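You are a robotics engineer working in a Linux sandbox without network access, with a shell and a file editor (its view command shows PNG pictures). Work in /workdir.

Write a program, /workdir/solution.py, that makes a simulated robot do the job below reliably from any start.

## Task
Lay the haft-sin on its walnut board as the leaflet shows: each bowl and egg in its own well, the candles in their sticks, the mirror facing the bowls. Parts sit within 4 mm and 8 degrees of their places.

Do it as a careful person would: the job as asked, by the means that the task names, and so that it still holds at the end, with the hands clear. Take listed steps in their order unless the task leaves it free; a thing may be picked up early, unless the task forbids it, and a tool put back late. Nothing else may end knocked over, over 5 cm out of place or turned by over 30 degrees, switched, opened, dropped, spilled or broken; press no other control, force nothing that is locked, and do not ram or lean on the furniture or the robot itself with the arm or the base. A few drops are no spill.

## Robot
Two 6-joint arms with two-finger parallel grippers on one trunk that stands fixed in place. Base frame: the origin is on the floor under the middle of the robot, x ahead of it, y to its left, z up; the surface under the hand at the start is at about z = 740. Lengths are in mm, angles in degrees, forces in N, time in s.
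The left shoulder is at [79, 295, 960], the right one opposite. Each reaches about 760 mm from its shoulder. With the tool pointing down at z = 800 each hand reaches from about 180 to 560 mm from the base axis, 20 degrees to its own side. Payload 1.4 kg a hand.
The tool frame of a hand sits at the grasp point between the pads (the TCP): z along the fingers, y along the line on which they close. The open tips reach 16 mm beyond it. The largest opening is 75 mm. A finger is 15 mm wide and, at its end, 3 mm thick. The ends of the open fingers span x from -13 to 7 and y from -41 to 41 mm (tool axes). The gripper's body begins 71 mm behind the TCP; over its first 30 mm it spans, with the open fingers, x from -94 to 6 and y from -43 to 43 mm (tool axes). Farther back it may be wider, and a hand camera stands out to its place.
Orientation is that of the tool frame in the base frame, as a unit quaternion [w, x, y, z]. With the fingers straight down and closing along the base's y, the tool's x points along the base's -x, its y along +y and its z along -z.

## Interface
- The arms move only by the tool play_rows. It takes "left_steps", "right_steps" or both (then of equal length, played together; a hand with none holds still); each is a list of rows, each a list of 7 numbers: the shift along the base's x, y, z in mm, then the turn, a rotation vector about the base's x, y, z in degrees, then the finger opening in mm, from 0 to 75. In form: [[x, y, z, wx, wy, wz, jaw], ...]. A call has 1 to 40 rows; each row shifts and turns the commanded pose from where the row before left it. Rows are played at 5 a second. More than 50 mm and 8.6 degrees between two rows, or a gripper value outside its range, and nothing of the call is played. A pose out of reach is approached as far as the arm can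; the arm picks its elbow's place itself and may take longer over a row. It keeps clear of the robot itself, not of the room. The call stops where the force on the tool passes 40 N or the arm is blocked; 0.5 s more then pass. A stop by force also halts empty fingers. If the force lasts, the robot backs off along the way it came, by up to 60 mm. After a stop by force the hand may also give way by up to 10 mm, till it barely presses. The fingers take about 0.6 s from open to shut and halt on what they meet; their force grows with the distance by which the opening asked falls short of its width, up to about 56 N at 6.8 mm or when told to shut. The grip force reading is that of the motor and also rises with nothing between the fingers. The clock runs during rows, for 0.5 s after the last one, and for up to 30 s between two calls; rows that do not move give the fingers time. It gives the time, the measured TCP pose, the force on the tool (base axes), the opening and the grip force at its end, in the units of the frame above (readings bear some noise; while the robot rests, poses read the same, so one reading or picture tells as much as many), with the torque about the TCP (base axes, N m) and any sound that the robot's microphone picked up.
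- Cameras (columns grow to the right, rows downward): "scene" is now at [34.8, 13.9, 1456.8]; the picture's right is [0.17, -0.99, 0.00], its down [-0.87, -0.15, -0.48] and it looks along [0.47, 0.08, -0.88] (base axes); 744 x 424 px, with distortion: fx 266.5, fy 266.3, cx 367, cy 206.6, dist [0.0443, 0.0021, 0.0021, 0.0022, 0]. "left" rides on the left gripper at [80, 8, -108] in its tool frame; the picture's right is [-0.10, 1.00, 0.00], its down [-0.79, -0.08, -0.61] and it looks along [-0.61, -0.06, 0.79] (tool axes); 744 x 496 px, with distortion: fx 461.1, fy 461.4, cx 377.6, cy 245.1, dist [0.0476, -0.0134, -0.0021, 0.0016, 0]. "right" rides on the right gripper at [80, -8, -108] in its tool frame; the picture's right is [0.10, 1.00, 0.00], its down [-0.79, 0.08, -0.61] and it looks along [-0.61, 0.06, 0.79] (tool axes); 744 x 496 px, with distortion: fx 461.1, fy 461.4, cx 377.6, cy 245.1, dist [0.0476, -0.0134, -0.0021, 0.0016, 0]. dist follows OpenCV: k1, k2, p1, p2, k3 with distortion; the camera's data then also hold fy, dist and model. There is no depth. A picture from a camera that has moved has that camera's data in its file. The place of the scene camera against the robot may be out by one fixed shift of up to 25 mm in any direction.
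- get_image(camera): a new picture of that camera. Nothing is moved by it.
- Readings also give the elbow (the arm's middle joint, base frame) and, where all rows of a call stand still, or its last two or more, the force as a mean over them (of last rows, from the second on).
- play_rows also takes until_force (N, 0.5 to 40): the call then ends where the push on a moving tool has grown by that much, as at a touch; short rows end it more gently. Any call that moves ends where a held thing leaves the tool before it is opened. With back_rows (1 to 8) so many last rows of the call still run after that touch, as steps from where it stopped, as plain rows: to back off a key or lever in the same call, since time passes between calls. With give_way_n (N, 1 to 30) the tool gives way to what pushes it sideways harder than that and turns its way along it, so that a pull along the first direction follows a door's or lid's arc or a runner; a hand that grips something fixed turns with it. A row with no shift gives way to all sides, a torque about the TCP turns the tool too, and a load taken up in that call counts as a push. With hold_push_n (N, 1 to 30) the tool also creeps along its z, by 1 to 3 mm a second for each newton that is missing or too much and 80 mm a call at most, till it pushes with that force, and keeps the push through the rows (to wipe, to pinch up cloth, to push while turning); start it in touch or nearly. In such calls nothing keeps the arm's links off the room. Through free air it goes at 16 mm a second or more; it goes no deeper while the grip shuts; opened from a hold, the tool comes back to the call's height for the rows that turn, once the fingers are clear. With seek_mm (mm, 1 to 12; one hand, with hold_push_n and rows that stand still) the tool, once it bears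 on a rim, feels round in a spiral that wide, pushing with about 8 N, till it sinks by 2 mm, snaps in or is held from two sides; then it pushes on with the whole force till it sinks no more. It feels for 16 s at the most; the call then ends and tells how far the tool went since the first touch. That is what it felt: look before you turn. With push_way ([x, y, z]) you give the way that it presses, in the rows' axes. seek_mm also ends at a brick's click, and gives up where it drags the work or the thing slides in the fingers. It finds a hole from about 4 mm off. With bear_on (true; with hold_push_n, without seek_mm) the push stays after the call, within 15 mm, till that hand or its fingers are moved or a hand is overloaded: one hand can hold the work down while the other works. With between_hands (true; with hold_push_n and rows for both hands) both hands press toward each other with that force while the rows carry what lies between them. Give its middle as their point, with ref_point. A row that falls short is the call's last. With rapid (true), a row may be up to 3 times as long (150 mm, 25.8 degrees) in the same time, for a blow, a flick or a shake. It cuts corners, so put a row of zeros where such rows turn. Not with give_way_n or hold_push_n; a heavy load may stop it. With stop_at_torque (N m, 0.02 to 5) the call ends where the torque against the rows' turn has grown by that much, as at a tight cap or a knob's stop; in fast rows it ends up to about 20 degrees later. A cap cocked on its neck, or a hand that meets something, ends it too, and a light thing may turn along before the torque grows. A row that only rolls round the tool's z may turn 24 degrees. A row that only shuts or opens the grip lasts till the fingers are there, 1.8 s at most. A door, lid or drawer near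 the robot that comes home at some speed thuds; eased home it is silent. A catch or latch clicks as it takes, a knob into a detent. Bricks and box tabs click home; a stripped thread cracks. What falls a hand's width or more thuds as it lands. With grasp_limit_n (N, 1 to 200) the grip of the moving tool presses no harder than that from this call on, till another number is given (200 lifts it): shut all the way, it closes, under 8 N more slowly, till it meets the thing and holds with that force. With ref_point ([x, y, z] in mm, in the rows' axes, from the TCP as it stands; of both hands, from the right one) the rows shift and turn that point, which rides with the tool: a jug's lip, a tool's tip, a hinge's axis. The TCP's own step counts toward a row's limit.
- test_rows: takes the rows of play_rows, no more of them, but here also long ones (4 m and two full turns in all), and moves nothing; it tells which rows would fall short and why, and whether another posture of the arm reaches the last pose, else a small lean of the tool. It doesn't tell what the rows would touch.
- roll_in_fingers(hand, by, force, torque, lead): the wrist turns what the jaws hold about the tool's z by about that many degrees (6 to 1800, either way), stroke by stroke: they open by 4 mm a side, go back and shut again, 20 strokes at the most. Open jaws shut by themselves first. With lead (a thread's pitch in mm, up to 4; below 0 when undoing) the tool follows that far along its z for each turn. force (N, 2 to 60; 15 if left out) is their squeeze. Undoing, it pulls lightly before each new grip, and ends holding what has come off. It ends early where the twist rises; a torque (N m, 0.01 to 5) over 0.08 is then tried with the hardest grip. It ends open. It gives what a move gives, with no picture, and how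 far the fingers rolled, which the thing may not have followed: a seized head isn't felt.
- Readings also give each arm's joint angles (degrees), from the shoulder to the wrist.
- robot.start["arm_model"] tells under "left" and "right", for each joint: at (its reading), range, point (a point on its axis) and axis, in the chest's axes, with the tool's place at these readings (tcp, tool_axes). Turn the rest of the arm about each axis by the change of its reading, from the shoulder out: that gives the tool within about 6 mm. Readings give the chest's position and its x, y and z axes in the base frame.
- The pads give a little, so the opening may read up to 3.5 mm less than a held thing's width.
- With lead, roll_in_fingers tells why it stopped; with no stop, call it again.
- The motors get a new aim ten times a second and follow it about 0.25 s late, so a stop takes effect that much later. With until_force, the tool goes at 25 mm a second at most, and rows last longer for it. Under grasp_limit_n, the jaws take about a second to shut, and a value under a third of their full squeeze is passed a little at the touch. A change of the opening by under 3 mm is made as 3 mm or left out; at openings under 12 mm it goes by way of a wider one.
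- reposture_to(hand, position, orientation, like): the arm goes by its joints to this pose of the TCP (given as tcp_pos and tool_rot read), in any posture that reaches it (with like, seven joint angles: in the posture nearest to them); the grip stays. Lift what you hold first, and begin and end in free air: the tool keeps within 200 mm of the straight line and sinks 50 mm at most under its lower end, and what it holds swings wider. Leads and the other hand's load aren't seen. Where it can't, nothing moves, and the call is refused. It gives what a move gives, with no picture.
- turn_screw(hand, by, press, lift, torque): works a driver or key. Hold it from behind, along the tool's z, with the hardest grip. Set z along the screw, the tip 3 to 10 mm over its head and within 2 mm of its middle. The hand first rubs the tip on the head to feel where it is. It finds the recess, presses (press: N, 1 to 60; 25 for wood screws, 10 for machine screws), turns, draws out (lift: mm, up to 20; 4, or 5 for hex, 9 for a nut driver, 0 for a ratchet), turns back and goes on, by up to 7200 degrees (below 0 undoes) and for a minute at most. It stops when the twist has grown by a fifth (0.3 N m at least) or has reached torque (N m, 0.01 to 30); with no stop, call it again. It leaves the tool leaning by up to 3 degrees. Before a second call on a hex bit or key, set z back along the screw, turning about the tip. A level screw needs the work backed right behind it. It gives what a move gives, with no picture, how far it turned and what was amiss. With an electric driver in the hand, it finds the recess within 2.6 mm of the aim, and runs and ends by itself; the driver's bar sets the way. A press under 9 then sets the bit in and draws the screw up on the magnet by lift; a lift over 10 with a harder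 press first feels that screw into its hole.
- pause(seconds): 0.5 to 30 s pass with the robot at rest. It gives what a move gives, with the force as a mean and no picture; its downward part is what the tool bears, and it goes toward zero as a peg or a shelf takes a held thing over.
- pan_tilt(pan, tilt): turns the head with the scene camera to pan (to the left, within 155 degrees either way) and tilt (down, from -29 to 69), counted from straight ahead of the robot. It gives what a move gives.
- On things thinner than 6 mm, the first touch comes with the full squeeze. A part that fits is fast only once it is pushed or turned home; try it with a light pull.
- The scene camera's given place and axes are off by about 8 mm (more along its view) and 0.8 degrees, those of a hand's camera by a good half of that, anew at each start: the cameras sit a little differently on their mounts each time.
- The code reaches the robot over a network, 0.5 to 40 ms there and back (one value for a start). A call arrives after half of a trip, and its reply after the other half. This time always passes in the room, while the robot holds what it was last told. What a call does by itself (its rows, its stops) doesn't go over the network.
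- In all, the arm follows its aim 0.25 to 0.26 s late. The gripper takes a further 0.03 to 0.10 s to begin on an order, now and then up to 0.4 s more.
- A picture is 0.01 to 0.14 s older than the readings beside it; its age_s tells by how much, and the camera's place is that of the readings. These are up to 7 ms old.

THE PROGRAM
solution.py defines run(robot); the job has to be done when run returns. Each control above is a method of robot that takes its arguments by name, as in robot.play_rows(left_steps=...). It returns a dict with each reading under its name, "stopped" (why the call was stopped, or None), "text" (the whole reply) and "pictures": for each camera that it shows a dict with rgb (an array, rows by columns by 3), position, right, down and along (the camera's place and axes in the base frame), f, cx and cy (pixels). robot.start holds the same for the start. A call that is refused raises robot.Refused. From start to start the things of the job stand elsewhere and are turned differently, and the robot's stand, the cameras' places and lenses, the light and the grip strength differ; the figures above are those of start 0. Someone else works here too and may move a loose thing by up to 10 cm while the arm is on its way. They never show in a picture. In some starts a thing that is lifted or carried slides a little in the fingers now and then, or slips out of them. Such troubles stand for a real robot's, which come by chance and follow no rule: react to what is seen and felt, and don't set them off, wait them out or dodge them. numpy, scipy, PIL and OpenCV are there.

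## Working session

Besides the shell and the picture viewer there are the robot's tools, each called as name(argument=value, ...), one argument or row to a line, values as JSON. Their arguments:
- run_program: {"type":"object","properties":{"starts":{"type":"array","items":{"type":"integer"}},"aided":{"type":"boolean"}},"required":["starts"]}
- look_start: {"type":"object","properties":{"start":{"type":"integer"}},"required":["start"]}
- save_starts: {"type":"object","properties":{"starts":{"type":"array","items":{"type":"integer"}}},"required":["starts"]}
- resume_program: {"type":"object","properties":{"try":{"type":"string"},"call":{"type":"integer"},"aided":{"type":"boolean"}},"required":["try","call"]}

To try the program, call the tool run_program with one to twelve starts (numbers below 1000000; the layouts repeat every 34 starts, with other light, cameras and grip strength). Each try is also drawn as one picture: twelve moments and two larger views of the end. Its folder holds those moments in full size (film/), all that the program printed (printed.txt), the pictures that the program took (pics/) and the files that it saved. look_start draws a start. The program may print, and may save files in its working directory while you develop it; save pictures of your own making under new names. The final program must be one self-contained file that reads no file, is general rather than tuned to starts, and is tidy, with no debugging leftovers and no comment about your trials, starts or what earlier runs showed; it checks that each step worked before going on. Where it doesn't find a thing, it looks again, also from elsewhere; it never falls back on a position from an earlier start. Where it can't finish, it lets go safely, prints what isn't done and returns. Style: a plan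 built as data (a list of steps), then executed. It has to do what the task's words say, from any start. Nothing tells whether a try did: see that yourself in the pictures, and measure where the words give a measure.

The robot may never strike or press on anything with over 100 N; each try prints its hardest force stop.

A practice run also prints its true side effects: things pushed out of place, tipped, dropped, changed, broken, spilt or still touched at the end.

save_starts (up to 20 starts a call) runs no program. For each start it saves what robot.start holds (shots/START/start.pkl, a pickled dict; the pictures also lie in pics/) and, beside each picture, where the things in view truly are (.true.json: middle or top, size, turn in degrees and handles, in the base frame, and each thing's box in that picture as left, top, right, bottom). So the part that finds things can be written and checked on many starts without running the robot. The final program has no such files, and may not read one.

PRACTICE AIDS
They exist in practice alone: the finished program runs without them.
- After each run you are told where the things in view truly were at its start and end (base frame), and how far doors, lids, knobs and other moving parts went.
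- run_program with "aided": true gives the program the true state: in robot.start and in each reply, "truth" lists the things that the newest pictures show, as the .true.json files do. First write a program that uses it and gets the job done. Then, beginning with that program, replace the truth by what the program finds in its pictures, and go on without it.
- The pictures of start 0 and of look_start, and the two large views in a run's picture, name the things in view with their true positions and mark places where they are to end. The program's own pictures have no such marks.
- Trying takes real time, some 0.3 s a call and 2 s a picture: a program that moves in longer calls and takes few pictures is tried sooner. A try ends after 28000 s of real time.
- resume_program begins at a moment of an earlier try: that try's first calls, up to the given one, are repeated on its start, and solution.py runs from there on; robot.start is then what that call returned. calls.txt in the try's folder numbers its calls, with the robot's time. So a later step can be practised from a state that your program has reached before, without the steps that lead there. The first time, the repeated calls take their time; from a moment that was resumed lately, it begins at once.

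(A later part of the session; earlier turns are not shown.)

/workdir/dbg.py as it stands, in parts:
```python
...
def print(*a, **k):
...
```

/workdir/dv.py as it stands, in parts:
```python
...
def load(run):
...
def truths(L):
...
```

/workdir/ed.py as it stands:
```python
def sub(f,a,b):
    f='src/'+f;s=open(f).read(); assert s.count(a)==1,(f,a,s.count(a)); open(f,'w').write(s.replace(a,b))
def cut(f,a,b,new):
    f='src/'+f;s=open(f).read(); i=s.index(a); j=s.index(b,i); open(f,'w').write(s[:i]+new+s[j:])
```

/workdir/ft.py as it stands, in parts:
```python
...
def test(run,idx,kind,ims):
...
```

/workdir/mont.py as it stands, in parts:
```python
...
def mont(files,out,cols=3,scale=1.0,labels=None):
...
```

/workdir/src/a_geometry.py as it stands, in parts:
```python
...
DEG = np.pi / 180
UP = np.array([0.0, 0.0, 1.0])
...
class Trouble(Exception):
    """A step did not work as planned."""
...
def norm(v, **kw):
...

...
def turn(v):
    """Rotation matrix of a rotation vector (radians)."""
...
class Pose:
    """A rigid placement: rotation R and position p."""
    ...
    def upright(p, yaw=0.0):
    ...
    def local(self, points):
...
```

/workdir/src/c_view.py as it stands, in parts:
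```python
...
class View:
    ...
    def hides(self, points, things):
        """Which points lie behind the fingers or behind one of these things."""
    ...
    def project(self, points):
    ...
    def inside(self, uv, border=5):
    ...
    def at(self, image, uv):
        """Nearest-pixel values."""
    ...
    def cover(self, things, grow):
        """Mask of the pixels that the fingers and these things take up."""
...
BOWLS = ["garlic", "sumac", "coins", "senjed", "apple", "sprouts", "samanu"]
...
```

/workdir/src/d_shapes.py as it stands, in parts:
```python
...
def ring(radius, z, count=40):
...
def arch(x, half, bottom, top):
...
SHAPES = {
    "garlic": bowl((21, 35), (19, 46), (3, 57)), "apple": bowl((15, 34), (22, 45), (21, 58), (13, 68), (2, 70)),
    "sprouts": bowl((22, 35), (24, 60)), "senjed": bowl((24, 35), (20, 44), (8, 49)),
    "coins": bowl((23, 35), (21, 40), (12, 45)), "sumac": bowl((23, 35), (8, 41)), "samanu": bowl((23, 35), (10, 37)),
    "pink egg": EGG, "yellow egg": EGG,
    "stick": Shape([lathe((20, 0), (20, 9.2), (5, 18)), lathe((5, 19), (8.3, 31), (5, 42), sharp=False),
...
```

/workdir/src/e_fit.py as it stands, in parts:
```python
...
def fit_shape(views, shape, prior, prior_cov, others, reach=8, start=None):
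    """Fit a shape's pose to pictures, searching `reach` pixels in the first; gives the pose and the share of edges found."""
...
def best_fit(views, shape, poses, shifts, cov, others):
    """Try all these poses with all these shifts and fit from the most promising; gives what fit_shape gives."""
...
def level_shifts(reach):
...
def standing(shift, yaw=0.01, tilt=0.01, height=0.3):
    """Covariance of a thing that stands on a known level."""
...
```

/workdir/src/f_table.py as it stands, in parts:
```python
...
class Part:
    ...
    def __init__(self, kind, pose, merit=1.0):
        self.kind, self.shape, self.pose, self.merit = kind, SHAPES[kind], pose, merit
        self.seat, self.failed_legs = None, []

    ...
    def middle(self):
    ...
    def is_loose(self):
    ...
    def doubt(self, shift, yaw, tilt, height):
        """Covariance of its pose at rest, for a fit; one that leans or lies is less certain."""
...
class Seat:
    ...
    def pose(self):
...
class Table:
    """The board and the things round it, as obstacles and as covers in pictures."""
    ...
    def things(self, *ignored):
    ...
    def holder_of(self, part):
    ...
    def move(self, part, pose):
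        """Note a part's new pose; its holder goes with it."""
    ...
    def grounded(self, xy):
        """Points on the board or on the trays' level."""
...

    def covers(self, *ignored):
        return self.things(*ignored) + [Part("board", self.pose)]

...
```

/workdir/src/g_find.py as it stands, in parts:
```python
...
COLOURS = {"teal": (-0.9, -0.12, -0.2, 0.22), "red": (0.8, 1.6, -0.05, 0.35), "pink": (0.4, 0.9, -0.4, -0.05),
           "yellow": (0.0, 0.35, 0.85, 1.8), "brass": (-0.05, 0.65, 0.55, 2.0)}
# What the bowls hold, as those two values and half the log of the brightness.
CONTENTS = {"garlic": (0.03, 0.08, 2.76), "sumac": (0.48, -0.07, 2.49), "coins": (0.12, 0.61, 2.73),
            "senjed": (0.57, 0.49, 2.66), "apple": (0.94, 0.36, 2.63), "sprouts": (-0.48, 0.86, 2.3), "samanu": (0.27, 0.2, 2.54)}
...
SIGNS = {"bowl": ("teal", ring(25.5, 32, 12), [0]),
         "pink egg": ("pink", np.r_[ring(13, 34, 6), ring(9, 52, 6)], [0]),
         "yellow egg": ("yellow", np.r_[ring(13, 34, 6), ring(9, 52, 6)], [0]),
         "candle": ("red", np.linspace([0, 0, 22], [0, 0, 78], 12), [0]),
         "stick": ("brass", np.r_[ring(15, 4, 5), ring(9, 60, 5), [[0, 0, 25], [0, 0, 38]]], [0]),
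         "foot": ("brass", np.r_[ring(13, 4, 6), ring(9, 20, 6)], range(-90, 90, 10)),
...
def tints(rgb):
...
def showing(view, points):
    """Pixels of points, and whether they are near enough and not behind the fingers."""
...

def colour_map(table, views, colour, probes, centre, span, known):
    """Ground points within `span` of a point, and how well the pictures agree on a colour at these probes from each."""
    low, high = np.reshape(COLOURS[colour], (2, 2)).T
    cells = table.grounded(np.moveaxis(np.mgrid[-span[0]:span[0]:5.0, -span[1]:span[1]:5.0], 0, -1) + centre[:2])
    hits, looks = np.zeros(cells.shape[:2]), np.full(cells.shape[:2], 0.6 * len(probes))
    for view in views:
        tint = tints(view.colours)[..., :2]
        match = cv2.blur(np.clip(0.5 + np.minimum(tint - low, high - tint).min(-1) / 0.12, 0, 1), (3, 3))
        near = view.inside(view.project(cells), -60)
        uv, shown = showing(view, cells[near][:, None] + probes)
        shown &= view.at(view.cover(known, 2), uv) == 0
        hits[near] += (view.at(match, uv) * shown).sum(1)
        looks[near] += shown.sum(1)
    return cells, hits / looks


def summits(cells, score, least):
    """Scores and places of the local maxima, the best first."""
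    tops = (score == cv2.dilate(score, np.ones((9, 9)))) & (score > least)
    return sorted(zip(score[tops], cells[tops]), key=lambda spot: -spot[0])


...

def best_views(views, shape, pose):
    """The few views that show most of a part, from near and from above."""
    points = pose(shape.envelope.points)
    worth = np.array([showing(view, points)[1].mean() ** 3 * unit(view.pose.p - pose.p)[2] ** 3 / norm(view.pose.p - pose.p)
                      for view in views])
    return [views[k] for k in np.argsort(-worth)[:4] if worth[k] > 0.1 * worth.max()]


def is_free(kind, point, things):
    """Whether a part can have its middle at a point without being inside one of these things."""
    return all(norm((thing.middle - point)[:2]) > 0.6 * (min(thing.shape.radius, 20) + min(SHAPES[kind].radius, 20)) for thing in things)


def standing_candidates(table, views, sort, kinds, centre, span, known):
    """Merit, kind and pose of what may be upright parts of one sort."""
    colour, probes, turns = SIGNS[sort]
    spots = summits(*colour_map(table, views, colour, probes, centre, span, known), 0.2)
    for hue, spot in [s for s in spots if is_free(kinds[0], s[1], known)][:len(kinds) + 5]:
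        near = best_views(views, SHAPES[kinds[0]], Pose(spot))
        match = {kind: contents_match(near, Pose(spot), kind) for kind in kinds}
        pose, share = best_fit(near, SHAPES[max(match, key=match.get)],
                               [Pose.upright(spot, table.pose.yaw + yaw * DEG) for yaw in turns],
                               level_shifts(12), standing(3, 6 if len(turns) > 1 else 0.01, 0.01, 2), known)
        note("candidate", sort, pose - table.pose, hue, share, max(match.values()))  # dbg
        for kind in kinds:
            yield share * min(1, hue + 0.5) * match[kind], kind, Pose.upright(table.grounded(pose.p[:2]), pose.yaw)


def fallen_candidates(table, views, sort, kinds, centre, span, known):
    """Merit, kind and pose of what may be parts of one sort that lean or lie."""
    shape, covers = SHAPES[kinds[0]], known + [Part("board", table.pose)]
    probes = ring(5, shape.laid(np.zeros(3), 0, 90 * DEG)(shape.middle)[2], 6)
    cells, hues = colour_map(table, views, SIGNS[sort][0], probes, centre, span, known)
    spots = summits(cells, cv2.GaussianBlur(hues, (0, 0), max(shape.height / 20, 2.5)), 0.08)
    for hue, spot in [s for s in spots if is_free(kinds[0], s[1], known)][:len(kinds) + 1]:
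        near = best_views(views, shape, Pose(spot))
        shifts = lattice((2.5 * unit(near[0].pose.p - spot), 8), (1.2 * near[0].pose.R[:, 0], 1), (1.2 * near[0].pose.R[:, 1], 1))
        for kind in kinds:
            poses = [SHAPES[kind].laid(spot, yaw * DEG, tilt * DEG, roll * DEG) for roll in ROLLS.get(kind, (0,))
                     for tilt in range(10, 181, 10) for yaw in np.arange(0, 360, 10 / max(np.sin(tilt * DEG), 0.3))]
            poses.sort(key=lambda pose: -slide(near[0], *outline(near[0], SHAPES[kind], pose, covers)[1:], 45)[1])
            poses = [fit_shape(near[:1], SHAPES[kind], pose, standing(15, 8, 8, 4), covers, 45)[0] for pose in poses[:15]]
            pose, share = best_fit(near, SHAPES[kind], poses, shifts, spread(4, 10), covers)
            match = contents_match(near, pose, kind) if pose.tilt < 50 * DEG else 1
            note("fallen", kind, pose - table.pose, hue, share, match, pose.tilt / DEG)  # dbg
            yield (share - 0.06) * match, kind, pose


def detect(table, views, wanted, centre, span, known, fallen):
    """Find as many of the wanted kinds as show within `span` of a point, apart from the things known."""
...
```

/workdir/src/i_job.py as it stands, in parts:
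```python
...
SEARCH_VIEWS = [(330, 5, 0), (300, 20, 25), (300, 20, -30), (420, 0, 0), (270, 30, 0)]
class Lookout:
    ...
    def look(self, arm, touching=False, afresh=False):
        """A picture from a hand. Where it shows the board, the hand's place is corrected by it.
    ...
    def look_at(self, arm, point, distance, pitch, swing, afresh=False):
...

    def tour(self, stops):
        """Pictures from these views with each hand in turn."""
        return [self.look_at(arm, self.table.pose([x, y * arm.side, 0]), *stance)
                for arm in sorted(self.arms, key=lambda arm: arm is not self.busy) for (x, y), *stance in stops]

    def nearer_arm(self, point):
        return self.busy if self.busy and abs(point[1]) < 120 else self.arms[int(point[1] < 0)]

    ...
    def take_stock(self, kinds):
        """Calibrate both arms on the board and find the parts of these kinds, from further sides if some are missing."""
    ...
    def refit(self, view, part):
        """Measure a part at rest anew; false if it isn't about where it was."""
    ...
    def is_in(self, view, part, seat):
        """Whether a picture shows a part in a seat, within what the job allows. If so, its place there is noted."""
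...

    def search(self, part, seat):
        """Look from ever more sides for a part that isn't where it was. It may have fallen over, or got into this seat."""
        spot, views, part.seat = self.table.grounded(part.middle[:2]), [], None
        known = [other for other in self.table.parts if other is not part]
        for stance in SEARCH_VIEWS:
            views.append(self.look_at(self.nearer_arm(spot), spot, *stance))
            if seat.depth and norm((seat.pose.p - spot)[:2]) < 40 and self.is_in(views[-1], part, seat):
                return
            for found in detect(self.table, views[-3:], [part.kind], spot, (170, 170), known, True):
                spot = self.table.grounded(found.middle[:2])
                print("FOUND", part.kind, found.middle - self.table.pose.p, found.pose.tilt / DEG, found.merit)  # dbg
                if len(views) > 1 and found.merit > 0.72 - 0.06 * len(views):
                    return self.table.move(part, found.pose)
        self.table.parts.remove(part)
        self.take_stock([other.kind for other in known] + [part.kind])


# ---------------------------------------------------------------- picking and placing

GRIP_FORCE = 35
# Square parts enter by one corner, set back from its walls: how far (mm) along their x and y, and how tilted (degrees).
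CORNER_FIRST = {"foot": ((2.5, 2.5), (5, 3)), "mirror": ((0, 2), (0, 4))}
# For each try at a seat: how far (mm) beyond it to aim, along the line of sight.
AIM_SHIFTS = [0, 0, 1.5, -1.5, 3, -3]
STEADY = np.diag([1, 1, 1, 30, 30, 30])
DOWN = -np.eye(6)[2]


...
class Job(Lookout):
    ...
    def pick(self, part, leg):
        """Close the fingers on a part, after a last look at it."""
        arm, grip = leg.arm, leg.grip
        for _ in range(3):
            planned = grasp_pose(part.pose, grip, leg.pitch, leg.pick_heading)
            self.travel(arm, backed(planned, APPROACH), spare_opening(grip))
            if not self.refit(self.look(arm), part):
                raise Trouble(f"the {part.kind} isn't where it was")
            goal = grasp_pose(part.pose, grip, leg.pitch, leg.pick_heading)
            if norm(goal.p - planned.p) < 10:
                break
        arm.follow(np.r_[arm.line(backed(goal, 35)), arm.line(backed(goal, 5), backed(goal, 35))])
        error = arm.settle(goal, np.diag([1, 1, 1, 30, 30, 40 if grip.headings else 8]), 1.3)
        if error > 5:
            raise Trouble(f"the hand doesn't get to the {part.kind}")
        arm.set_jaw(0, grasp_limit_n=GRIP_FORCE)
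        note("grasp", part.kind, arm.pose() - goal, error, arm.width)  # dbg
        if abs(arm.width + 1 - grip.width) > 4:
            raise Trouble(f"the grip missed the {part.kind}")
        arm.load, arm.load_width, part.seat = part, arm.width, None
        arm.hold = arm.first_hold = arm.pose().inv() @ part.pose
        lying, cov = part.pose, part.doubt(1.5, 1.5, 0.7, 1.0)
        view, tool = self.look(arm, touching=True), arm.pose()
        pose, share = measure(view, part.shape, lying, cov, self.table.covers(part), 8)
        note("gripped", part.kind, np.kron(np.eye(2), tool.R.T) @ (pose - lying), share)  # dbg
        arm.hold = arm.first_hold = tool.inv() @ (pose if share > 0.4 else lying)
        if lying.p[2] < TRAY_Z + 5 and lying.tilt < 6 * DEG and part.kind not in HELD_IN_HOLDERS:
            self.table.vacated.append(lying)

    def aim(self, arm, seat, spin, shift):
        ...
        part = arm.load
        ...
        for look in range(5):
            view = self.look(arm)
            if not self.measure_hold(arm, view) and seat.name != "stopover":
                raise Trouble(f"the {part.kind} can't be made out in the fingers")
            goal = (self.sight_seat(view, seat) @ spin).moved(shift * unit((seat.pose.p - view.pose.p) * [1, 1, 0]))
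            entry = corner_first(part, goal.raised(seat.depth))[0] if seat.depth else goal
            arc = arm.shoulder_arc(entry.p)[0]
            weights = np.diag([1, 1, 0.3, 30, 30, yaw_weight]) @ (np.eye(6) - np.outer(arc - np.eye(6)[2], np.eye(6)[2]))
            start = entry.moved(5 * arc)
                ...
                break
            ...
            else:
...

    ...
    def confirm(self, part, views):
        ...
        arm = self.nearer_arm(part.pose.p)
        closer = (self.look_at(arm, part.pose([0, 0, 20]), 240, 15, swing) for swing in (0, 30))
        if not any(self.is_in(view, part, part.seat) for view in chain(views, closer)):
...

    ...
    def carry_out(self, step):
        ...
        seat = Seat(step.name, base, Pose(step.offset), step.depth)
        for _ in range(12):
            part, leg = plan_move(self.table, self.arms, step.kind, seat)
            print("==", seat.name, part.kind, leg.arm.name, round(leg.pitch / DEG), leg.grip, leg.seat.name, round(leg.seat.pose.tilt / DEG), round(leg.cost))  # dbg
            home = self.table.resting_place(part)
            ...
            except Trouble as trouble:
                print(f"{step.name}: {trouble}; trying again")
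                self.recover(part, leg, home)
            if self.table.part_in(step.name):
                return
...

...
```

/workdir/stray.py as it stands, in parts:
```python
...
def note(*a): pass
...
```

```bash
cd /workdir && export OMP_NUM_THREADS=1 && rm -rf src_bak4 && cp -r src src_bak4 && cat > t.py <<'E'
from ed import *
# finding
sub('g_find.py','"yellow": (0.0, 0.35, 0.85, 1.8), "brass": (-0.05, 0.65, 0.55, 2.0)}','"yellow": (0.0, 0.35, 0.85, 1.8), "brass": (-0.05, 0.65, 0.55, 2.0), "blue": (-0.4, 0.05, -0.9, -0.3)}')
cut('g_find.py','def colour_map(','def summits(','''def colour_map(table, views, colours, probes, centre, span, known):
    """Ground points within `span` of a point, and how well the pictures agree on these colours at these probes from each."""
    ranges = [np.reshape(COLOURS[colour], (2, 2)).T for colour in colours]
    cells = table.grounded(np.moveaxis(np.mgrid[-span[0]:span[0]:5.0, -span[1]:span[1]:5.0], 0, -1) + centre[:2])
    hits, looks = np.zeros(cells.shape[:2]), np.full(cells.shape[:2], 0.6 * len(probes))
    for view in views:
        tint = tints(view.colours)[..., :2]
        within = np.max([np.minimum(tint - low, high - tint).min(-1) for low, high in ranges], axis=0)
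        match = cv2.blur(np.clip(0.5 + within / 0.12, 0, 1), (3, 3))
        near = view.inside(view.project(cells), -60) & table.includes(cells)
        uv, shown = showing(view, cells[near][:, None] + probes)
        shown &= view.at(view.cover(known, 2), uv) == 0
        hits[near] += (view.at(match, uv) * shown).sum(1)
        looks[near] += shown.sum(1)
    return cells, hits / looks


''')
sub('g_find.py','colour_map(table, views, colour, probes, centre, span, known), 0.2)','colour_map(table, views, [colour], probes, centre, span, known), 0.2)')
sub('g_find.py','colour_map(table, views, SIGNS[sort][0], probes,','colour_map(table, views, [SIGNS[sort][0]] + ["blue"] * (sort == "mirror"), probes,')
sub('g_find.py','def best_views(','''def facing(view, pose):
    """A mirror's pose, turned round if its blue back shows on the other side."""
    plate = view.at(view.colours, view.project(pose(arch(0, 15, 35, 95))))
    back_shows = tints(np.median(plate, axis=0))[1] < COLOURS["blue"][3]
    return pose if back_shows == (pose.local(view.pose.p)[0] > 0) else pose @ Pose(R=turn(np.pi * UP))


def best_views(''')
sub('g_find.py','yield (share - 0.06) * match, kind, pose','yield (share - 0.06) * min(1, 0.6 + 2 * hue) * match, kind, facing(near[0], pose) if kind == "mirror" else pose')
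sub('f_table.py','''    def covers(self, *ignored):''','''    def includes(self, points):
        """Which points lie in the area before the leaflet where the parts can be."""
        return (np.abs(self.pose.local(points)[..., :2]) < [235, 600]).all(-1)

    def covers(self, *ignored):''')
sub('f_table.py','self.seat, self.failed_legs = None, []','self.seat, self.astray, self.failed_legs = None, False, []')
sub('g_find.py','def is_free(','''def is_missing(view, table, part):
    """Whether a picture should show a part well, but doesn't."""
    points, others = part.pose(part.shape.envelope.points), table.things(part, table.holder_of(part))
    if (showing(view, points)[1] & ~view.hides(points, others)).mean() < 0.8:
        return False
    return fit_shape([view], part.shape, part.pose, part.doubt(4, 4, 0.01, 0.3), table.covers(part), 14)[1] < 0.28


def is_free(''')
# looking
cut('i_job.py','    def tour(self, stops):','    def nearer_arm(','''    def looks(self, stops):
        """Pictures, one after the other, from those of these stops that can be reached."""
        for stop in stops:
            try:
                yield self.look_at(*stop)
            except Trouble as trouble:
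                print(f"Looking about: {trouble}")

    def tour(self, stops):
        """Pictures from these views with each hand in turn."""
        arms = sorted(self.arms, key=lambda arm: arm is not self.busy)
        return list(self.looks((arm, self.table.pose([x, y * arm.side, 0]), *stance) for arm in arms for (x, y), *stance in stops))

    def miss_parts(self, view):
        """Mark the loose parts that a picture shows to be gone from their places."""
        for part in self.table.parts:
            part.astray |= part.is_loose() and is_missing(view, self.table, part)

''')
cut('i_job.py','    def search(self, part, seat):','# ---------------------------------------------------------------- picking','''    def search(self, part, seat):
        """Look from ever more sides for a part that isn't where it was. It may have fallen over, or got into this seat."""
        spot, views, part.seat = self.table.grounded(part.middle[:2]), [], None
        for view in self.looks((self.nearer_arm(spot), spot, *stance) for stance in SEARCH_VIEWS):
            views.append(view)
            self.miss_parts(view)
            part.astray = False
            if seat and seat.depth and norm((seat.pose.p - spot)[:2]) < 40 and self.is_in(view, part, seat):
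                return
            known = [other for other in self.table.parts if other is not part and not other.astray]
            for found in detect(self.table, views[-3:], [part.kind], spot, (250, 250), known, True):
                spot = self.table.grounded(found.middle[:2])
                print("FOUND", part.kind, found.middle - self.table.pose.p, found.pose.tilt / DEG, found.merit)  # dbg
                if len(views) > 1 and found.merit > 0.72 - 0.06 * len(views):
                    return self.table.move(part, found.pose)
        kinds = [other.kind for other in self.table.parts]
        self.table.parts.remove(part)
        self.take_stock(kinds)

    def round_up(self):
        """Find the parts that have been missed."""
        for part in [part for part in self.table.parts if part.astray]:
            print(f"Looking about: the {part.kind} has been moved")
            self.search(part, None)


''')
sub('i_job.py','''            if not self.refit(self.look(arm), part):
                raise Trouble(f"the {part.kind} isn't where it was")
''','''            view = self.look(arm)
            if not self.refit(view, part):
                raise Trouble(f"the {part.kind} isn't where it was")
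            self.miss_parts(view)
            if any(other.astray for other in self.table.parts):
                return False
''')
E
python3 t.py; grep -n "astray" src/*.py
```

```text
src/f_table.py:13:        self.seat, self.astray, self.failed_legs = None, False, []
src/h_plan.py:243:    astray = (np.abs(x - 15) > 135) | (np.abs(y) > 450) | (arm.room(arm.solve(places + levels[..., None] * UP, R)) < 4)
src/h_plan.py:244:    way = cheapest_way(1 + fall / 20 + 40 * astray, levels, (7, 12), (count + 7, 12))
src/i_job.py:90:            part.astray |= part.is_loose() and is_missing(view, self.table, part)
src/i_job.py:156:            part.astray = False
src/i_job.py:159:            known = [other for other in self.table.parts if other is not part and not other.astray]
src/i_job.py:171:        for part in [part for part in self.table.parts if part.astray]:
src/i_job.py:236:            if any(other.astray for other in self.table.parts):
```

```bash
cd /workdir && export OMP_NUM_THREADS=1 && cat > t.py <<'E'
from ed import *
sub('i_job.py','''                return False
            goal = grasp''','''                raise Trouble(f"something near the {part.kind} has been moved")
            goal = grasp''')
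sub('i_job.py','closer = (self.look_at(arm, part.pose([0, 0, 20]), 240, 15, swing) for swing in (0, 30))','closer = self.looks((arm, part.pose([0, 0, 20]), 240, 15, swing) for swing in (0, 30))')
sub('i_job.py','''        for _ in range(12):
            part, leg''','''        for _ in range(12):
            self.round_up()
            part, leg''')
sub('i_job.py','''trying again")
''','''trying again")
                part.failed_legs.append(leg)
''')
sub('h_plan.py','''    astray = (np''','''    outside = (np''')
sub('h_plan.py','40 * astray','40 * outside')
E
python3 t.py; cat > t.py <<'E'
from ft import *
ims=[]
test('021_start110',[52,53],'mirror',ims)
test('021_start110',[54,55,56],'mirror',ims)
test('018_start104',[87,88],'apple',ims)
mont(ims,'v/m.png',4)
E
python3 t.py; cat dt.py | head -30
```

```text
    fallen mirror [  32.42 -307.86  -12.95] 0.39 0.84 1.0 97.81
021_start110 [52, 53] mirror true [ -25.25 -300.61  -14.  ] 90 found [(array([ -23.73, -301.87,  -20.7 ]), 98, np.float64(0.78))] 3s
    fallen mirror [  32.92 -306.26  -14.07] 0.46 0.66 1.0 90.66
021_start110 [54, 55, 56] mirror true [ -25.25 -300.61  -14.  ] 90 found [(array([ -23.93, -302.28,  -14.72]), 91, np.float64(0.6))] 3s
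    fallen apple [-55.76 218.35  17.36] 0.36 0.81 1.0 106.03
018_start104 [87, 88] apple true [-89. 215.   8.] 106 found [(array([-89.29, 215.57,   7.69]), 106, np.float64(0.75))] 2s
import dv
from dv import *
import time
N=[]
dv.note=lambda *a:N.append(a)
runs=sorted(r.split('/')[1] for r in glob.glob('runs/'+sys.argv[1]))
for r in runs:
    L=load(r)['log'];b,T=truths(L[:21]);tb=Table(b);V=[view(e) for e in L[1:21]];t0=time.time();N.clear()
    F=detect(tb,V,[s.kind for s in PLAN],b.p,(300,600),[],False)
    o=[]
    for t in T:
        c=[f for f in F if f.kind==t.kind and norm(f.pose.p-t.pose.p)<10]
        o.append(f"{t.kind[:3]} "+('MISSING' if not c else f"{norm((c[0].pose.p-t.pose.p)[:2]):.0f}/{c[0].pose.p[2]-744:.0f}/{c[0].merit:.2f}"+(f"/{wrap(c[0].pose.yaw-t.pose.yaw,np.pi)/DEG:.0f}" if t.kind in('foot','mirror') else '')))
    false=[(n[1],round(n[3],2),round(n[4],2)) for n in N if not any((t.kind==n[1] or t.kind in BOWLS and n[1]=='bowl') and norm(t.pose.p-b.p-n[2][:3])<10 for t in T)]
    print(r[4:],f'{time.time()-t0:.0f}s',*o,[(a,float(x),float(y)) for a,x,y in sorted(false,key=lambda f:-f[2])[:3]],flush=True)
```

```bash
cd /workdir && export OMP_NUM_THREADS=1 && (timeout 560 python3 dt.py '017_*' | cut -c1-330) & cd /workdir && export OMP_NUM_THREADS=1 && timeout 560 python3 plantest.py 0 3 | cut -c1-260 | tail -15; wait
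```

```text
0 pin:r25@-72,80 foo:r40 mir:r45 | 32 37 37 32 75 75 32 32 76 77 16 32 36 32 32 32 6s
3 foo:r15@-38,-80 foo:l25 mir:r55' | 32 37 32 15 75 75 32 32 51 32 32 32 34 32 32 32 4s
6 foo:r30'@-38,80 foo:r30 mir:r30 pin:r15@-72,-0 pin:l30 | 32 37 32 15 75 75 34 32 51 32 32 15 32 32 32 32 32 6s
9 foo:r30'@-72,80 foo:l35 mir:r50 pin:r15@-72,-0 pin:l35 | 32 37 32 15 75 75 35 34 51 32 32 15 32 34 32 32 32 5s
12 mir:r40 pin:r15@-72,0 pin:l35 | 32 37 32 75 75 32 32 54 32 32 15 32 35 33 33 32 6s
15 mir:r45 | 32 37 32 75 75 32 32 51 32 32 32 34 39 34 32 6s
18 foo:r20@-38,-80 foo:l15 yel:r15@25,-232 pin:r15@35,-388 mir:r65'[Se51] pin:r15@-72,-80 pin:l15 | 32 37 32 15 75 75 15 15 37 32 51 32 32 15 32 34 32 32 32 6s
21 mir:r45 | 32 37 32 75 75 32 32 51 43 32 32 33 32 32 32 5s
24 foo:r30'@-72,0 foo:l30 can:l60'[Pe45] yel:r15@19,-248 pin:r15@1,-403 mir:r65' pin:r15@-72,-80 pin:l15 | 32 37 32 15 75 75 15 15 32 34 54 32 32 15 32 61 58 59 32 5s
27 mir:r30 pin:r5@-72,-80 pin:l15 | 32 37 33 75 146 32 39 76 76 32 18 32 54 45 48 32 6s
30 mir:r35 | 32 37 32 75 75 32 32 51 74 60 32 33 43 43 32 6s
33 mir:r25 | 32 37 32 75 75 32 32 51 41 32 32 34 44 32 32 4s
[ 22.84 348.03   0.07]
start35 11s gar 1/0/0.92 sum 1/0/0.79 coi 1/0/0.78 sen 1/0/0.58 app 1/0/0.86 spr 1/0/0.80 sam 1/0/0.81 pin 1/0/0.86 sti 0/0/0.85 can 1/0/0.80 yel 0/0/0.74 sti 1/0/0.79 can 1/0/0.78 foo 0/0/0.94/1 mir 1/0/0.80/-0 [('foot', 0.53, 0.52), ('pink egg', 0.38, 0.39), ('stick', 0.22, 0.38)]
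start36 11s gar 2/0/0.63 sum 4/0/0.54 coi 2/0/0.56 sen MISSING app 1/0/0.56 spr 2/0/0.56 sam 1/0/0.50 pin 3/0/0.89 sti 1/0/0.78 can 1/0/0.79 yel 3/0/0.84 sti 2/0/0.81 can 3/0/0.79 foo 2/0/0.80/-0 mir 3/0/0.81/-1 [('yellow egg', 0.2, 0.45), ('foot', 0.32, 0.41), ('stick', 0.22, 0.34)]
start37 10s gar 0/0/0.81 sum 1/0/0.72 coi 2/0/0.56 sen 1/0/0.69 app 1/0/0.82 spr 0/0/0.66 sam 1/0/0.71 pin 0/0/0.81 sti 1/0/0.83 can 1/0/0.76 yel 1/0/0.84 sti 1/0/0.79 can 1/0/0.76 foo 1/0/0.82/1 mir 2/0/0.79/0 [('yellow egg', 0.2, 0.43), ('foot', 0.48, 0.39), ('stick', 0.61, 0.34)]
start38 10s gar 2/0/0.74 sum 1/0/0.64 coi 0/0/0.60 sen 1/0/0.59 app 1/0/0.56 spr 1/0/0.66 sam 0/0/0.60 pin 1/0/0.85 sti 0/0/0.82 can 0/0/0.77 yel 1/0/0.75 sti 1/0/0.77 can 0/0/0.79 foo 1/0/0.86/-1 mir 1/0/0.82/-1 [('foot', 0.47, 0.44), ('stick', 0.51, 0.34), ('pink egg', 0.44, 0.33)]
start40 9s gar 0/0/0.71 sum 2/0/0.66 coi 2/0/0.58 sen 1/0/0.74 app 0/0/0.72 spr 1/0/0.57 sam 0/0/0.59 pin 1/0/0.79 sti 1/0/0.79 can 1/0/0.82 yel 1/0/0.77 sti 1/0/0.80 can 2/0/0.77 foo 1/0/0.86/-0 mir 2/0/0.78/-0 [('foot', 0.63, 0.66), ('yellow egg', 0.24, 0.47), ('foot', 0.56, 0.36)]
start41 10s gar 1/0/0.73 sum 2/0/0.67 coi 0/0/0.73 sen 1/0/0.66 app 0/0/0.78 spr 1/0/0.61 sam 0/0/0.66 pin 2/0/0.75 sti 1/0/0.79 can 1/0/0.76 yel 1/0/0.76 sti 2/0/0.80 can 2/0/0.74 foo 2/0/0.91/0 mir 1/0/0.80/0 [('stick', 0.57, 0.36), ('foot', 0.71, 0.35), ('foot', 0.56, 0.34)]
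start42 9s gar 1/0/0.73 sum 2/0/0.71 coi 2/0/0.68 sen 2/0/0.56 app 2/0/0.74 spr 2/0/0.56 sam 2/0/0.58 pin 1/0/0.88 sti 1/0/0.79 can 1/0/0.78 yel 1/0/0.88 sti 1/0/0.81 can 1/0/0.81 foo 2/0/0.88/0 mir 1/0/0.80/-0 [('foot', 0.48, 0.52), ('foot', 0.73, 0.4), ('foot', 0.54, 0.39)]
start43 9s gar 0/0/0.63 sum 1/0/0.50 coi 1/0/0.47 sen 1/0/0.51 app 1/0/0.49 spr 1/0/0.49 sam 0/0/0.51 pin 0/0/0.82 sti 0/0/0.80 can 0/0/0.77 yel 0/0/0.70 sti 0/0/0.78 can 0/0/0.80 foo 0/0/0.84/-1 mir 0/0/0.81/-0 [('foot', 0.38, 0.48), ('foot', 0.75, 0.33), ('foot', 0.7, 0.33)]
start44 9s gar 1/0/0.78 sum 2/0/0.65 coi 2/0/0.63 sen 4/0/0.62 app 1/0/0.76 spr 2/0/0.61 sam 2/0/0.55 pin 4/0/0.89 sti 2/0/0.81 can 2/0/0.80 yel 2/0/0.78 sti 3/0/0.85 can 3/0/0.83 foo 2/0/0.89/-1 mir 2/0/0.81/-1 [('yellow egg', 0.24, 0.49), ('foot', 0.25, 0.44), ('foot', 0.57, 0.42)]
start45 10s gar 0/0/0.73 sum 1/0/0.67 coi 2/0/0.66 sen 2/0/0.58 app 1/0/0.77 spr 1/0/0.66 sam 0/0/0.61 pin 2/0/0.89 sti 1/0/0.83 can 1/0/0.82 yel 2/0/0.83 sti 2/0/0.75 can 2/0/0.77 foo 2/0/0.86/0 mir 2/0/0.79/-0 [('foot', 0.36, 0.46), ('stick', 0.21, 0.4), ('foot', 0.71, 0.39)]
start46 10s gar 1/0/0.75 sum 1/0/0.64 coi 1/0/0.69 sen 5/0/0.59 app 1/0/0.65 spr 0/0/0.57 sam 1/0/0.62 pin 1/0/0.86 sti 1/0/0.82 can 1/0/0.82 yel 1/0/0.84 sti 2/0/0.81 can 1/0/0.77 foo 1/0/0.87/-0 mir 2/0/0.79/-1 [('yellow egg', 0.23, 0.52), ('foot', 0.54, 0.47), ('foot', 0.31, 0.43)]
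start47 9s gar 2/0/0.76 sum 1/0/0.69 coi 1/0/0.58 sen 3/0/0.81 app 2/0/0.73 spr 2/0/0.59 sam 1/0/0.67 pin 4/0/0.89 sti 2/0/0.82 can 2/0/0.75 yel 1/0/0.77 sti 3/0/0.78 can 4/0/0.80 foo 2/0/0.89/0 mir 3/0/0.81/-0 [('yellow egg', 0.22, 0.54), ('foot', 0.75, 0.36), ('foot', 0.36, 0.36)]
```

```bash
cd /workdir && export OMP_NUM_THREADS=1 && cat > t.py <<'E'
import dv
from dv import *
N=[]
dv.note=lambda *a:N.append(a)
for r in sorted(x.split('/')[1] for x in glob.glob('runs/01[78]_*')):
    L=load(r)['log'];b,T=truths(L[:21]);tb=Table(b);V=[view(e) for e in L[1:21]];N.clear()
    list(standing_candidates(tb,V,'bowl',BOWLS,b.p,(300,600),[]))
    o=[]
    for t in T:
        if t.kind in BOWLS:
            c=[n for n in N if norm(t.pose.p-b.p-n[2][:3])<10]
            near=best_views(V,t.shape,t.pose);S=[]
            for v in near:
                uv,sh=showing(v,t.pose(np.r_[ring(15,37,12),ring(9,41,6)]));S.append(v.at(v.colours,uv[sh]))
            d=tints(np.median(np.vstack(S),axis=0))-CONTENTS[t.kind]
            o.append(f"{t.kind[:3]} "+('NONE' if not c else '%.2f/%.2f/%.2f'%c[0][3:])+' (%.2f %.2f %.2f)'%tuple(d))
    print(r[4:],*o,sep=' | ',flush=True)
E
python3 t.py
```

```text
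start35 | gar 0.69/0.81/0.99 (-0.02 -0.01 0.04) | sum 0.58/0.79/0.99 (0.02 0.02 0.03) | coi 0.50/0.84/0.98 (0.00 -0.12 0.05) | sen 0.30/0.74/0.96 (-0.02 0.04 0.05) | app 0.53/0.82/0.99 (0.06 0.01 0.06) | spr 0.51/0.81/0.99 (0.03 0.05 0.03) | sam 0.52/0.82/0.99 (0.01 0.03 0.03)
start36 | gar 0.51/0.64/0.99 (0.04 0.01 0.02) | sum 0.67/0.56/0.97 (0.06 0.01 0.05) | coi 0.48/0.61/0.93 (0.14 0.07 -0.01) | sen 0.33/0.54/0.96 (0.04 -0.04 0.04) | app 0.52/0.57/0.99 (-0.01 0.05 0.04) | spr 0.51/0.56/0.99 (0.04 -0.02 0.02) | sam 0.43/0.54/0.99 (0.02 0.01 0.06)
start37 | gar 0.60/0.82/0.98 (0.02 0.03 -0.05) | sum 0.53/0.74/0.98 (0.01 0.00 -0.05) | coi 0.53/0.57/0.99 (0.01 0.02 -0.01) | sen 0.45/0.75/0.97 (0.03 -0.01 -0.05) | app 0.60/0.82/0.99 (0.05 0.03 -0.01) | spr 0.49/0.66/1.00 (0.01 -0.00 -0.03) | sam 0.59/0.73/0.98 (0.02 -0.00 -0.06)
start38 | gar 0.58/0.75/1.00 (0.00 0.01 0.03) | sum 0.64/0.64/1.00 (-0.01 -0.01 0.02) | coi 0.50/0.60/1.00 (-0.03 -0.10 0.02) | sen 0.49/0.61/0.99 (-0.00 -0.01 0.03) | app 0.58/0.57/0.99 (0.01 -0.01 -0.00) | spr 0.53/0.66/1.00 (0.02 0.01 0.03) | sam 0.56/0.63/0.95 (0.09 0.05 0.01)
start40 | gar 0.61/0.71/0.99 (0.00 0.02 -0.02) | sum 0.59/0.67/0.99 (-0.02 -0.00 -0.04) | coi 0.57/0.59/0.99 (-0.01 0.02 -0.02) | sen 0.49/0.75/0.99 (0.01 0.02 -0.05) | app 0.57/0.74/0.98 (-0.00 -0.02 -0.04) | spr 0.54/0.57/0.99 (-0.02 0.01 -0.00) | sam 0.57/0.60/0.99 (-0.03 -0.01 -0.04)
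start41 | gar 0.57/0.74/0.98 (0.02 0.01 -0.05) | sum 0.61/0.71/0.95 (-0.01 -0.03 -0.11) | coi 0.56/0.77/0.99 (0.04 0.08 -0.06) | sen 0.44/0.73/0.96 (0.01 -0.01 -0.07) | app 0.56/0.81/0.96 (0.02 -0.03 -0.09) | spr 0.52/0.62/0.98 (0.01 -0.01 -0.05) | sam 0.57/0.69/0.95 (-0.02 -0.03 -0.11)
start42 | gar 0.67/0.73/0.99 (-0.03 -0.01 0.04) | sum 0.64/0.68/0.99 (-0.00 0.01 0.04) | coi 0.58/0.69/0.99 (0.05 -0.01 0.00) | sen 0.45/0.61/0.98 (-0.00 0.03 0.07) | app 0.60/0.76/0.99 (0.07 -0.03 0.07) | spr 0.55/0.56/0.99 (-0.03 0.01 0.04) | sam 0.45/0.61/0.99 (0.03 0.03 0.02)
start43 | gar 0.58/0.64/0.99 (-0.02 -0.03 0.01) | sum 0.63/0.50/0.99 (0.00 -0.03 0.06) | coi 0.57/0.49/0.95 (-0.04 -0.04 0.04) | sen 0.54/0.53/0.96 (-0.01 -0.03 0.09) | app 0.58/0.50/0.98 (-0.01 -0.01 0.07) | spr 0.47/0.53/0.95 (-0.01 -0.04 0.07) | sam 0.51/0.52/0.97 (0.05 -0.00 0.05)
start44 | gar 0.61/0.78/1.00 (-0.02 0.03 -0.02) | sum 0.63/0.65/1.00 (-0.01 0.02 0.01) | coi 0.60/0.68/0.99 (-0.02 -0.03 -0.01) | sen 0.36/0.72/0.99 (-0.01 0.05 -0.03) | app 0.52/0.77/0.99 (-0.04 0.02 0.02) | spr 0.52/0.62/1.00 (0.00 0.01 0.00) | sam 0.46/0.58/0.98 (-0.07 -0.00 0.01)
start45 | gar 0.53/0.75/0.98 (0.05 -0.02 0.02) | sum 0.62/0.68/1.00 (0.02 -0.01 -0.01) | coi 0.57/0.67/0.99 (-0.08 -0.16 0.02) | sen 0.43/0.64/0.97 (0.03 0.03 0.03) | app 0.47/0.80/0.99 (-0.00 0.01 0.02) | spr 0.57/0.67/0.98 (0.01 -0.03 -0.01) | sam 0.43/0.66/1.00 (0.01 0.02 0.04)
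start46 | gar 0.60/0.77/0.97 (-0.02 0.01 -0.07) | sum 0.62/0.67/0.96 (-0.06 -0.02 -0.08) | coi 0.58/0.60/0.92 (-0.01 0.08 -0.06) | sen 0.40/0.68/0.96 (-0.03 -0.08 -0.11) | app 0.57/0.69/0.93 (-0.01 -0.06 -0.06) | spr 0.55/0.61/0.93 (-0.06 0.03 -0.10) | sam 0.61/0.64/0.97 (-0.03 -0.01 -0.08)
start47 | gar 0.61/0.77/0.99 (-0.01 0.00 0.03) | sum 0.60/0.70/0.99 (-0.02 -0.02 0.04) | coi 0.58/0.63/0.93 (0.02 0.02 0.01) | sen 0.64/0.83/0.98 (-0.00 0.01 0.02) | app 0.48/0.76/0.99 (-0.07 -0.02 0.01) | spr 0.46/0.62/0.98 (-0.03 -0.03 0.05) | sam 0.49/0.69/0.99 (0.00 0.01 0.04)
start102 | gar 0.65/0.86/0.98 (-0.04 -0.05 -0.03) | sum 0.61/0.76/0.99 (-0.02 -0.02 -0.03) | coi 0.56/0.60/0.97 (-0.03 0.01 -0.01) | sen 0.41/0.83/0.97 (-0.04 -0.07 -0.02) | app 0.59/0.79/0.99 (0.01 -0.03 -0.02) | spr 0.51/0.62/0.99 (-0.01 -0.04 -0.03) | sam 0.51/0.72/0.99 (-0.08 -0.06 -0.02)
start104 | gar 0.57/0.79/1.00 (-0.03 -0.01 0.01) | sum 0.71/0.75/0.99 (0.02 0.02 0.04) | coi 0.50/0.73/0.95 (0.11 0.25 -0.03) | sen 0.39/0.68/0.96 (-0.01 -0.02 0.03) | app 0.55/0.82/0.98 (-0.03 0.05 0.04) | spr 0.46/0.69/1.00 (0.00 -0.02 0.01) | sam 0.52/0.69/0.98 (-0.04 0.00 0.05)
start107 | gar 0.63/0.80/0.99 (0.02 0.03 0.02) | sum 0.64/0.72/0.99 (0.03 0.01 0.05) | coi 0.53/0.72/0.87 (0.13 0.17 -0.02) | sen 0.36/0.70/1.00 (0.02 0.03 0.00) | app 0.59/0.81/0.98 (0.04 0.02 0.06) | spr 0.54/0.70/0.98 (0.05 0.01 0.03) | sam 0.49/0.66/0.98 (0.02 0.05 0.04)
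start108 | gar 0.58/0.73/0.99 (0.01 0.03 0.03) | sum 0.63/0.68/0.98 (-0.01 -0.00 0.06) | coi 0.58/0.66/0.97 (-0.06 0.04 0.05) | sen 0.40/0.73/1.00 (-0.01 -0.01 0.04) | app 0.55/0.73/0.96 (0.01 0.01 0.10) | spr 0.52/0.64/0.97 (0.00 0.04 0.09) | sam 0.52/0.58/0.97 (-0.06 -0.04 0.06)
start110 | gar 0.68/0.80/0.97 (-0.03 -0.08 0.04) | sum 0.63/0.74/0.99 (-0.03 -0.00 0.05) | coi 0.54/0.77/0.96 (-0.01 0.08 0.03) | sen 0.40/0.77/0.98 (-0.05 0.02 0.09) | app 0.60/0.83/0.96 (0.01 -0.06 0.09) | spr 0.57/0.67/0.97 (-0.03 -0.05 0.08) | sam 0.49/0.69/0.98 (-0.01 -0.01 0.04)
start115 | gar 0.60/0.69/1.00 (0.02 -0.01 0.01) | sum 0.53/0.61/0.99 (0.00 -0.02 0.05) | coi 0.57/0.53/0.98 (0.03 -0.07 0.01) | sen 0.62/0.67/0.96 (0.02 -0.01 0.03) | app 0.50/0.59/0.99 (-0.02 -0.12 0.02) | spr 0.44/0.52/0.98 (0.03 -0.00 0.07) | sam 0.52/0.58/0.98 (-0.02 0.02 0.04)
start120 | gar 0.72/0.86/0.99 (0.01 -0.00 0.02) | sum 0.65/0.73/0.99 (-0.02 -0.04 -0.02) | coi 0.47/0.76/0.90 (0.01 -0.15 0.03) | sen 0.39/0.70/0.98 (-0.00 -0.04 -0.03) | app 0.55/0.79/0.99 (-0.03 0.02 0.03) | spr 0.50/0.76/0.98 (-0.04 -0.06 -0.03) | sam 0.53/0.73/0.98 (-0.04 -0.04 -0.01)
start126 | gar 0.70/0.84/1.00 (0.05 0.03 -0.02) | sum 0.64/0.70/1.00 (-0.00 -0.01 -0.01) | coi 0.56/0.74/0.98 (0.05 -0.06 -0.01) | sen 0.40/0.77/0.99 (0.01 -0.04 -0.03) | app 0.57/0.75/0.98 (-0.05 -0.01 -0.03) | spr 0.53/0.72/0.99 (0.00 -0.06 -0.05) | sam 0.61/0.73/1.00 (-0.04 0.00 -0.00)
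```

```bash
cd /workdir && export OMP_NUM_THREADS=1 && cat > t.py <<'E'
from ed import *
cut('g_find.py','        pose, share = best_fit(near, SHAPES[max(match','        note("candidate"','''        shape, cov = SHAPES[max(match, key=match.get)], standing(3, 6 if len(turns) > 1 else 0.01, 0.01, 2)
        poses = [Pose.upright(spot, table.pose.yaw + yaw * DEG) for yaw in turns]
        pose = best_fit(near, shape, poses, level_shifts(12), cov, known)[0]
        share = np.mean([fit_shape([view], shape, pose, standing(1), known, 0)[1] for view in near] or 0)
''')
sub('g_find.py','share * min(1, hue + 0.5) * match[kind]','share * min(1, hue + 0.6) * match[kind]')
E
python3 t.py; (timeout 560 python3 dt.py '017_*' | cut -c1-330) & (timeout 560 python3 dt.py '018_*' | cut -c1-330) > t.out; wait; cat t.out
```

```text
start35 12s gar 1/0/0.95 sum 1/0/0.79 coi 1/0/0.76 sen 1/0/0.73 app 1/0/0.86 spr 1/0/0.80 sam 1/0/0.84 pin 1/0/0.88 sti 0/0/0.85 can 1/0/0.79 yel 0/0/0.76 sti 1/0/0.84 can 1/0/0.78 foo 0/0/0.95/1 mir 1/0/0.81/-0 [('foot', 0.53, 0.53), ('pink egg', 0.38, 0.41), ('stick', 0.22, 0.38)]
start36 11s gar 2/0/0.69 sum 4/0/0.55 coi 2/0/0.60 sen 5/0/0.50 app 1/0/0.60 spr 2/0/0.61 sam 1/0/0.56 pin 3/0/0.90 sti 1/0/0.79 can 1/0/0.79 yel 3/0/0.81 sti 2/0/0.82 can 3/0/0.78 foo 2/0/0.81/-0 mir 3/0/0.83/-1 [('yellow egg', 0.2, 0.47), ('foot', 0.32, 0.41), ('foot', 0.35, 0.39)]
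start37 11s gar 0/0/0.84 sum 1/0/0.75 coi 2/0/0.63 sen 1/0/0.75 app 1/0/0.81 spr 0/0/0.70 sam 1/0/0.75 pin 0/0/0.85 sti 1/0/0.85 can 1/0/0.76 yel 1/0/0.84 sti 1/0/0.82 can 1/0/0.77 foo 1/0/0.85/1 mir 2/0/0.81/0 [('yellow egg', 0.2, 0.45), ('foot', 0.48, 0.42), ('foot', 0.83, 0.36)]
start38 12s gar 2/0/0.79 sum 1/0/0.70 coi 0/0/0.63 sen 1/0/0.66 app 1/0/0.63 spr 1/0/0.70 sam 0/0/0.65 pin 1/0/0.86 sti 0/0/0.84 can 0/0/0.79 yel 1/0/0.76 sti 1/0/0.77 can 0/0/0.79 foo 1/0/0.88/-1 mir 1/0/0.82/-1 [('foot', 0.47, 0.45), ('stick', 0.51, 0.38), ('pink egg', 0.44, 0.36)]
start40 12s gar 0/0/0.71 sum 2/0/0.74 coi 2/0/0.66 sen 1/0/0.75 app 0/0/0.73 spr 1/0/0.64 sam 0/0/0.67 pin 1/0/0.81 sti 1/0/0.81 can 1/0/0.82 yel 1/0/0.80 sti 1/0/0.80 can 2/0/0.77 foo 1/0/0.86/-0 mir 2/0/0.79/-0 [('foot', 0.63, 0.68), ('yellow egg', 0.24, 0.49), ('stick', 0.24, 0.37)]
start41 13s gar 1/0/0.75 sum 2/0/0.69 coi 0/0/0.74 sen 1/0/0.73 app 0/0/0.78 spr 1/0/0.70 sam 0/0/0.70 pin 2/0/0.83 sti 1/0/0.81 can 1/0/0.76 yel 1/0/0.83 sti 2/0/0.79 can 2/0/0.75 foo 2/0/0.88/0 mir 1/0/0.80/0 [('pink egg', 0.67, 0.37), ('stick', 0.57, 0.37), ('bowl', 0.33, 0.35)]
start42 12s gar 1/0/0.74 sum 2/0/0.71 coi 2/0/0.70 sen 2/0/0.62 app 2/0/0.75 spr 2/0/0.66 sam 2/0/0.70 pin 1/0/0.92 sti 1/0/0.81 can 1/0/0.77 yel 1/0/0.85 sti 1/0/0.81 can 1/0/0.81 foo 2/0/0.89/0 mir 1/0/0.80/-0 [('foot', 0.48, 0.52), ('foot', 0.54, 0.4), ('foot', 0.73, 0.39)]
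start43 13s gar 0/0/0.64 sum 1/0/0.57 coi 1/0/0.58 sen 1/0/0.47 app 1/0/0.60 spr 1/0/0.60 sam 0/0/0.57 pin 0/0/0.84 sti 0/0/0.83 can 0/0/0.80 yel 0/0/0.73 sti 0/0/0.78 can 0/0/0.81 foo 0/0/0.88/-1 mir 0/0/0.82/-0 [('foot', 0.38, 0.49), ('pink egg', 0.57, 0.34), ('stick', 0.54, 0.34)]
start44 12s gar 1/0/0.78 sum 2/0/0.69 coi 2/0/0.67 sen 4/0/0.67 app 1/0/0.79 spr 2/0/0.68 sam 2/0/0.66 pin 4/0/0.92 sti 2/0/0.84 can 2/0/0.79 yel 2/0/0.85 sti 3/0/0.85 can 3/0/0.85 foo 2/0/0.89/-1 mir 2/0/0.81/-1 [('yellow egg', 0.24, 0.55), ('foot', 0.25, 0.43), ('foot', 0.55, 0.41)]
start45 13s gar 0/0/0.78 sum 1/0/0.62 coi 2/0/0.68 sen 2/0/0.68 app 1/0/0.78 spr 1/0/0.66 sam 0/0/0.74 pin 2/0/0.92 sti 1/0/0.85 can 1/0/0.84 yel 2/0/0.85 sti 2/0/0.79 can 2/0/0.73 foo 2/0/0.88/0 mir 2/0/0.79/-0 [('foot', 0.36, 0.49), ('stick', 0.21, 0.41), ('candle', 0.36, 0.39)]
start46 12s gar 1/0/0.77 sum 1/0/0.74 coi 1/0/0.69 sen 5/0/0.64 app 1/0/0.74 spr 0/0/0.63 sam 1/0/0.69 pin 1/0/0.88 sti 1/0/0.85 can 1/0/0.83 yel 1/0/0.87 sti 2/0/0.83 can 1/0/0.79 foo 1/0/0.88/-0 mir 2/0/0.82/-1 [('foot', 0.54, 0.54), ('yellow egg', 0.23, 0.51), ('foot', 0.31, 0.45)]
start47 11s gar 2/0/0.77 sum 1/0/0.78 coi 1/0/0.66 sen 3/0/0.80 app 2/0/0.78 spr 2/0/0.72 sam 1/0/0.75 pin 4/0/0.86 sti 2/0/0.84 can 2/0/0.74 yel 1/0/0.84 sti 3/0/0.79 can 4/0/0.79 foo 2/0/0.89/0 mir 3/0/0.82/-0 [('yellow egg', 0.22, 0.55), ('foot', 0.36, 0.38), ('foot', 0.75, 0.37)]
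start102 12s gar 1/0/0.87 sum 1/0/0.82 coi 2/0/0.70 sen 1/0/0.80 app 0/0/0.80 spr 1/0/0.70 sam 0/0/0.78 pin 0/0/0.88 sti 1/0/0.86 can 1/0/0.82 yel 1/0/0.84 sti 0/0/0.83 can 1/0/0.80 foo 0/0/0.88/0 mir 1/0/0.80/-0 [('foot', 0.45, 0.5), ('stick', 0.22, 0.4), ('stick', 0.52, 0.39)]
start104 11s gar 2/0/0.79 sum 2/0/0.77 coi 2/0/0.73 sen 5/0/0.68 app 1/0/0.81 spr 2/0/0.72 sam 1/0/0.70 pin 3/0/0.85 sti 1/0/0.78 can 1/0/0.81 yel 3/0/0.83 sti 2/0/0.79 can 3/0/0.78 foo 2/0/0.90/-1 mir 3/0/0.82/-1 [('yellow egg', 0.26, 0.53), ('foot', 0.38, 0.49), ('stick', 0.27, 0.45)]
start107 11s gar 1/0/0.82 sum 0/0/0.75 coi 1/0/0.62 sen 4/0/0.65 app 0/0/0.80 spr 0/0/0.71 sam 1/0/0.73 pin 1/0/0.88 sti 0/0/0.84 can 1/0/0.77 yel 1/0/0.84 sti 2/0/0.82 can 2/0/0.79 foo 1/0/0.89/0 mir 2/0/0.83/-0 [('foot', 0.41, 0.62), ('yellow egg', 0.23, 0.5), ('foot', 0.38, 0.45)]
start108 12s gar 1/0/0.71 sum 1/0/0.67 coi 0/0/0.64 sen 1/0/0.73 app 1/0/0.78 spr 1/0/0.64 sam 0/0/0.65 pin 1/0/0.88 sti 1/0/0.81 can 1/0/0.81 yel 1/0/0.84 sti 1/0/0.82 can 2/0/0.76 foo 1/0/0.90/-0 mir 2/0/0.81/-0 [('foot', 0.62, 0.72), ('yellow egg', 0.25, 0.5), ('yellow egg', 0.34, 0.4)]
start110 12s gar 2/0/0.78 sum 2/0/0.82 coi 2/0/0.74 sen 1/0/0.71 app 2/0/0.81 spr 3/0/0.67 sam 2/0/0.73 pin 1/0/0.89 sti 1/0/0.79 can 0/0/0.77 yel 1/0/0.85 sti 1/0/0.79 can 1/0/0.79 foo 2/0/0.89/0 mir 1/0/0.82/-0 [('yellow egg', 0.23, 0.53), ('stick', 0.2, 0.48), ('foot', 0.26, 0.46)]
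start115 13s gar 1/0/0.74 sum 1/0/0.64 coi 3/0/0.68 sen 4/0/0.65 app 2/0/0.62 spr 2/0/0.54 sam 2/0/0.58 pin 3/0/0.90 sti 2/0/0.83 can 2/0/0.78 yel 1/0/0.70 sti 3/0/0.85 can 3/0/0.79 foo 2/0/0.89/-0 mir 3/0/0.80/-0 [('foot', 0.53, 0.39), ('foot', 0.74, 0.38), ('foot', 0.37, 0.37)]
start120 12s gar 2/0/0.86 sum 5/0/0.70 coi 2/0/0.70 sen 5/0/0.73 app 1/0/0.85 spr 3/0/0.73 sam 3/0/0.80 pin 4/0/0.88 sti 3/0/0.85 can 2/0/0.78 yel 3/0/0.85 sti 4/0/0.83 can 4/0/0.75 foo 3/0/0.84/-1 mir 4/0/0.80/-1 [('yellow egg', 0.23, 0.53), ('foot', 0.29, 0.44), ('pink egg', 0.52, 0.4)]
start126 12s gar 2/0/0.85 sum 2/0/0.75 coi 3/0/0.70 sen 2/0/0.79 app 1/0/0.84 spr 2/0/0.71 sam 2/0/0.75 pin 2/0/0.87 sti 1/0/0.82 can 1/0/0.80 yel 1/0/0.82 sti 2/0/0.79 can 3/0/0.75 foo 1/0/0.87/-1 mir 2/0/0.80/0 [('foot', 0.5, 0.55), ('candle', 0.3, 0.44), ('foot', 0.49, 0.4)]
```

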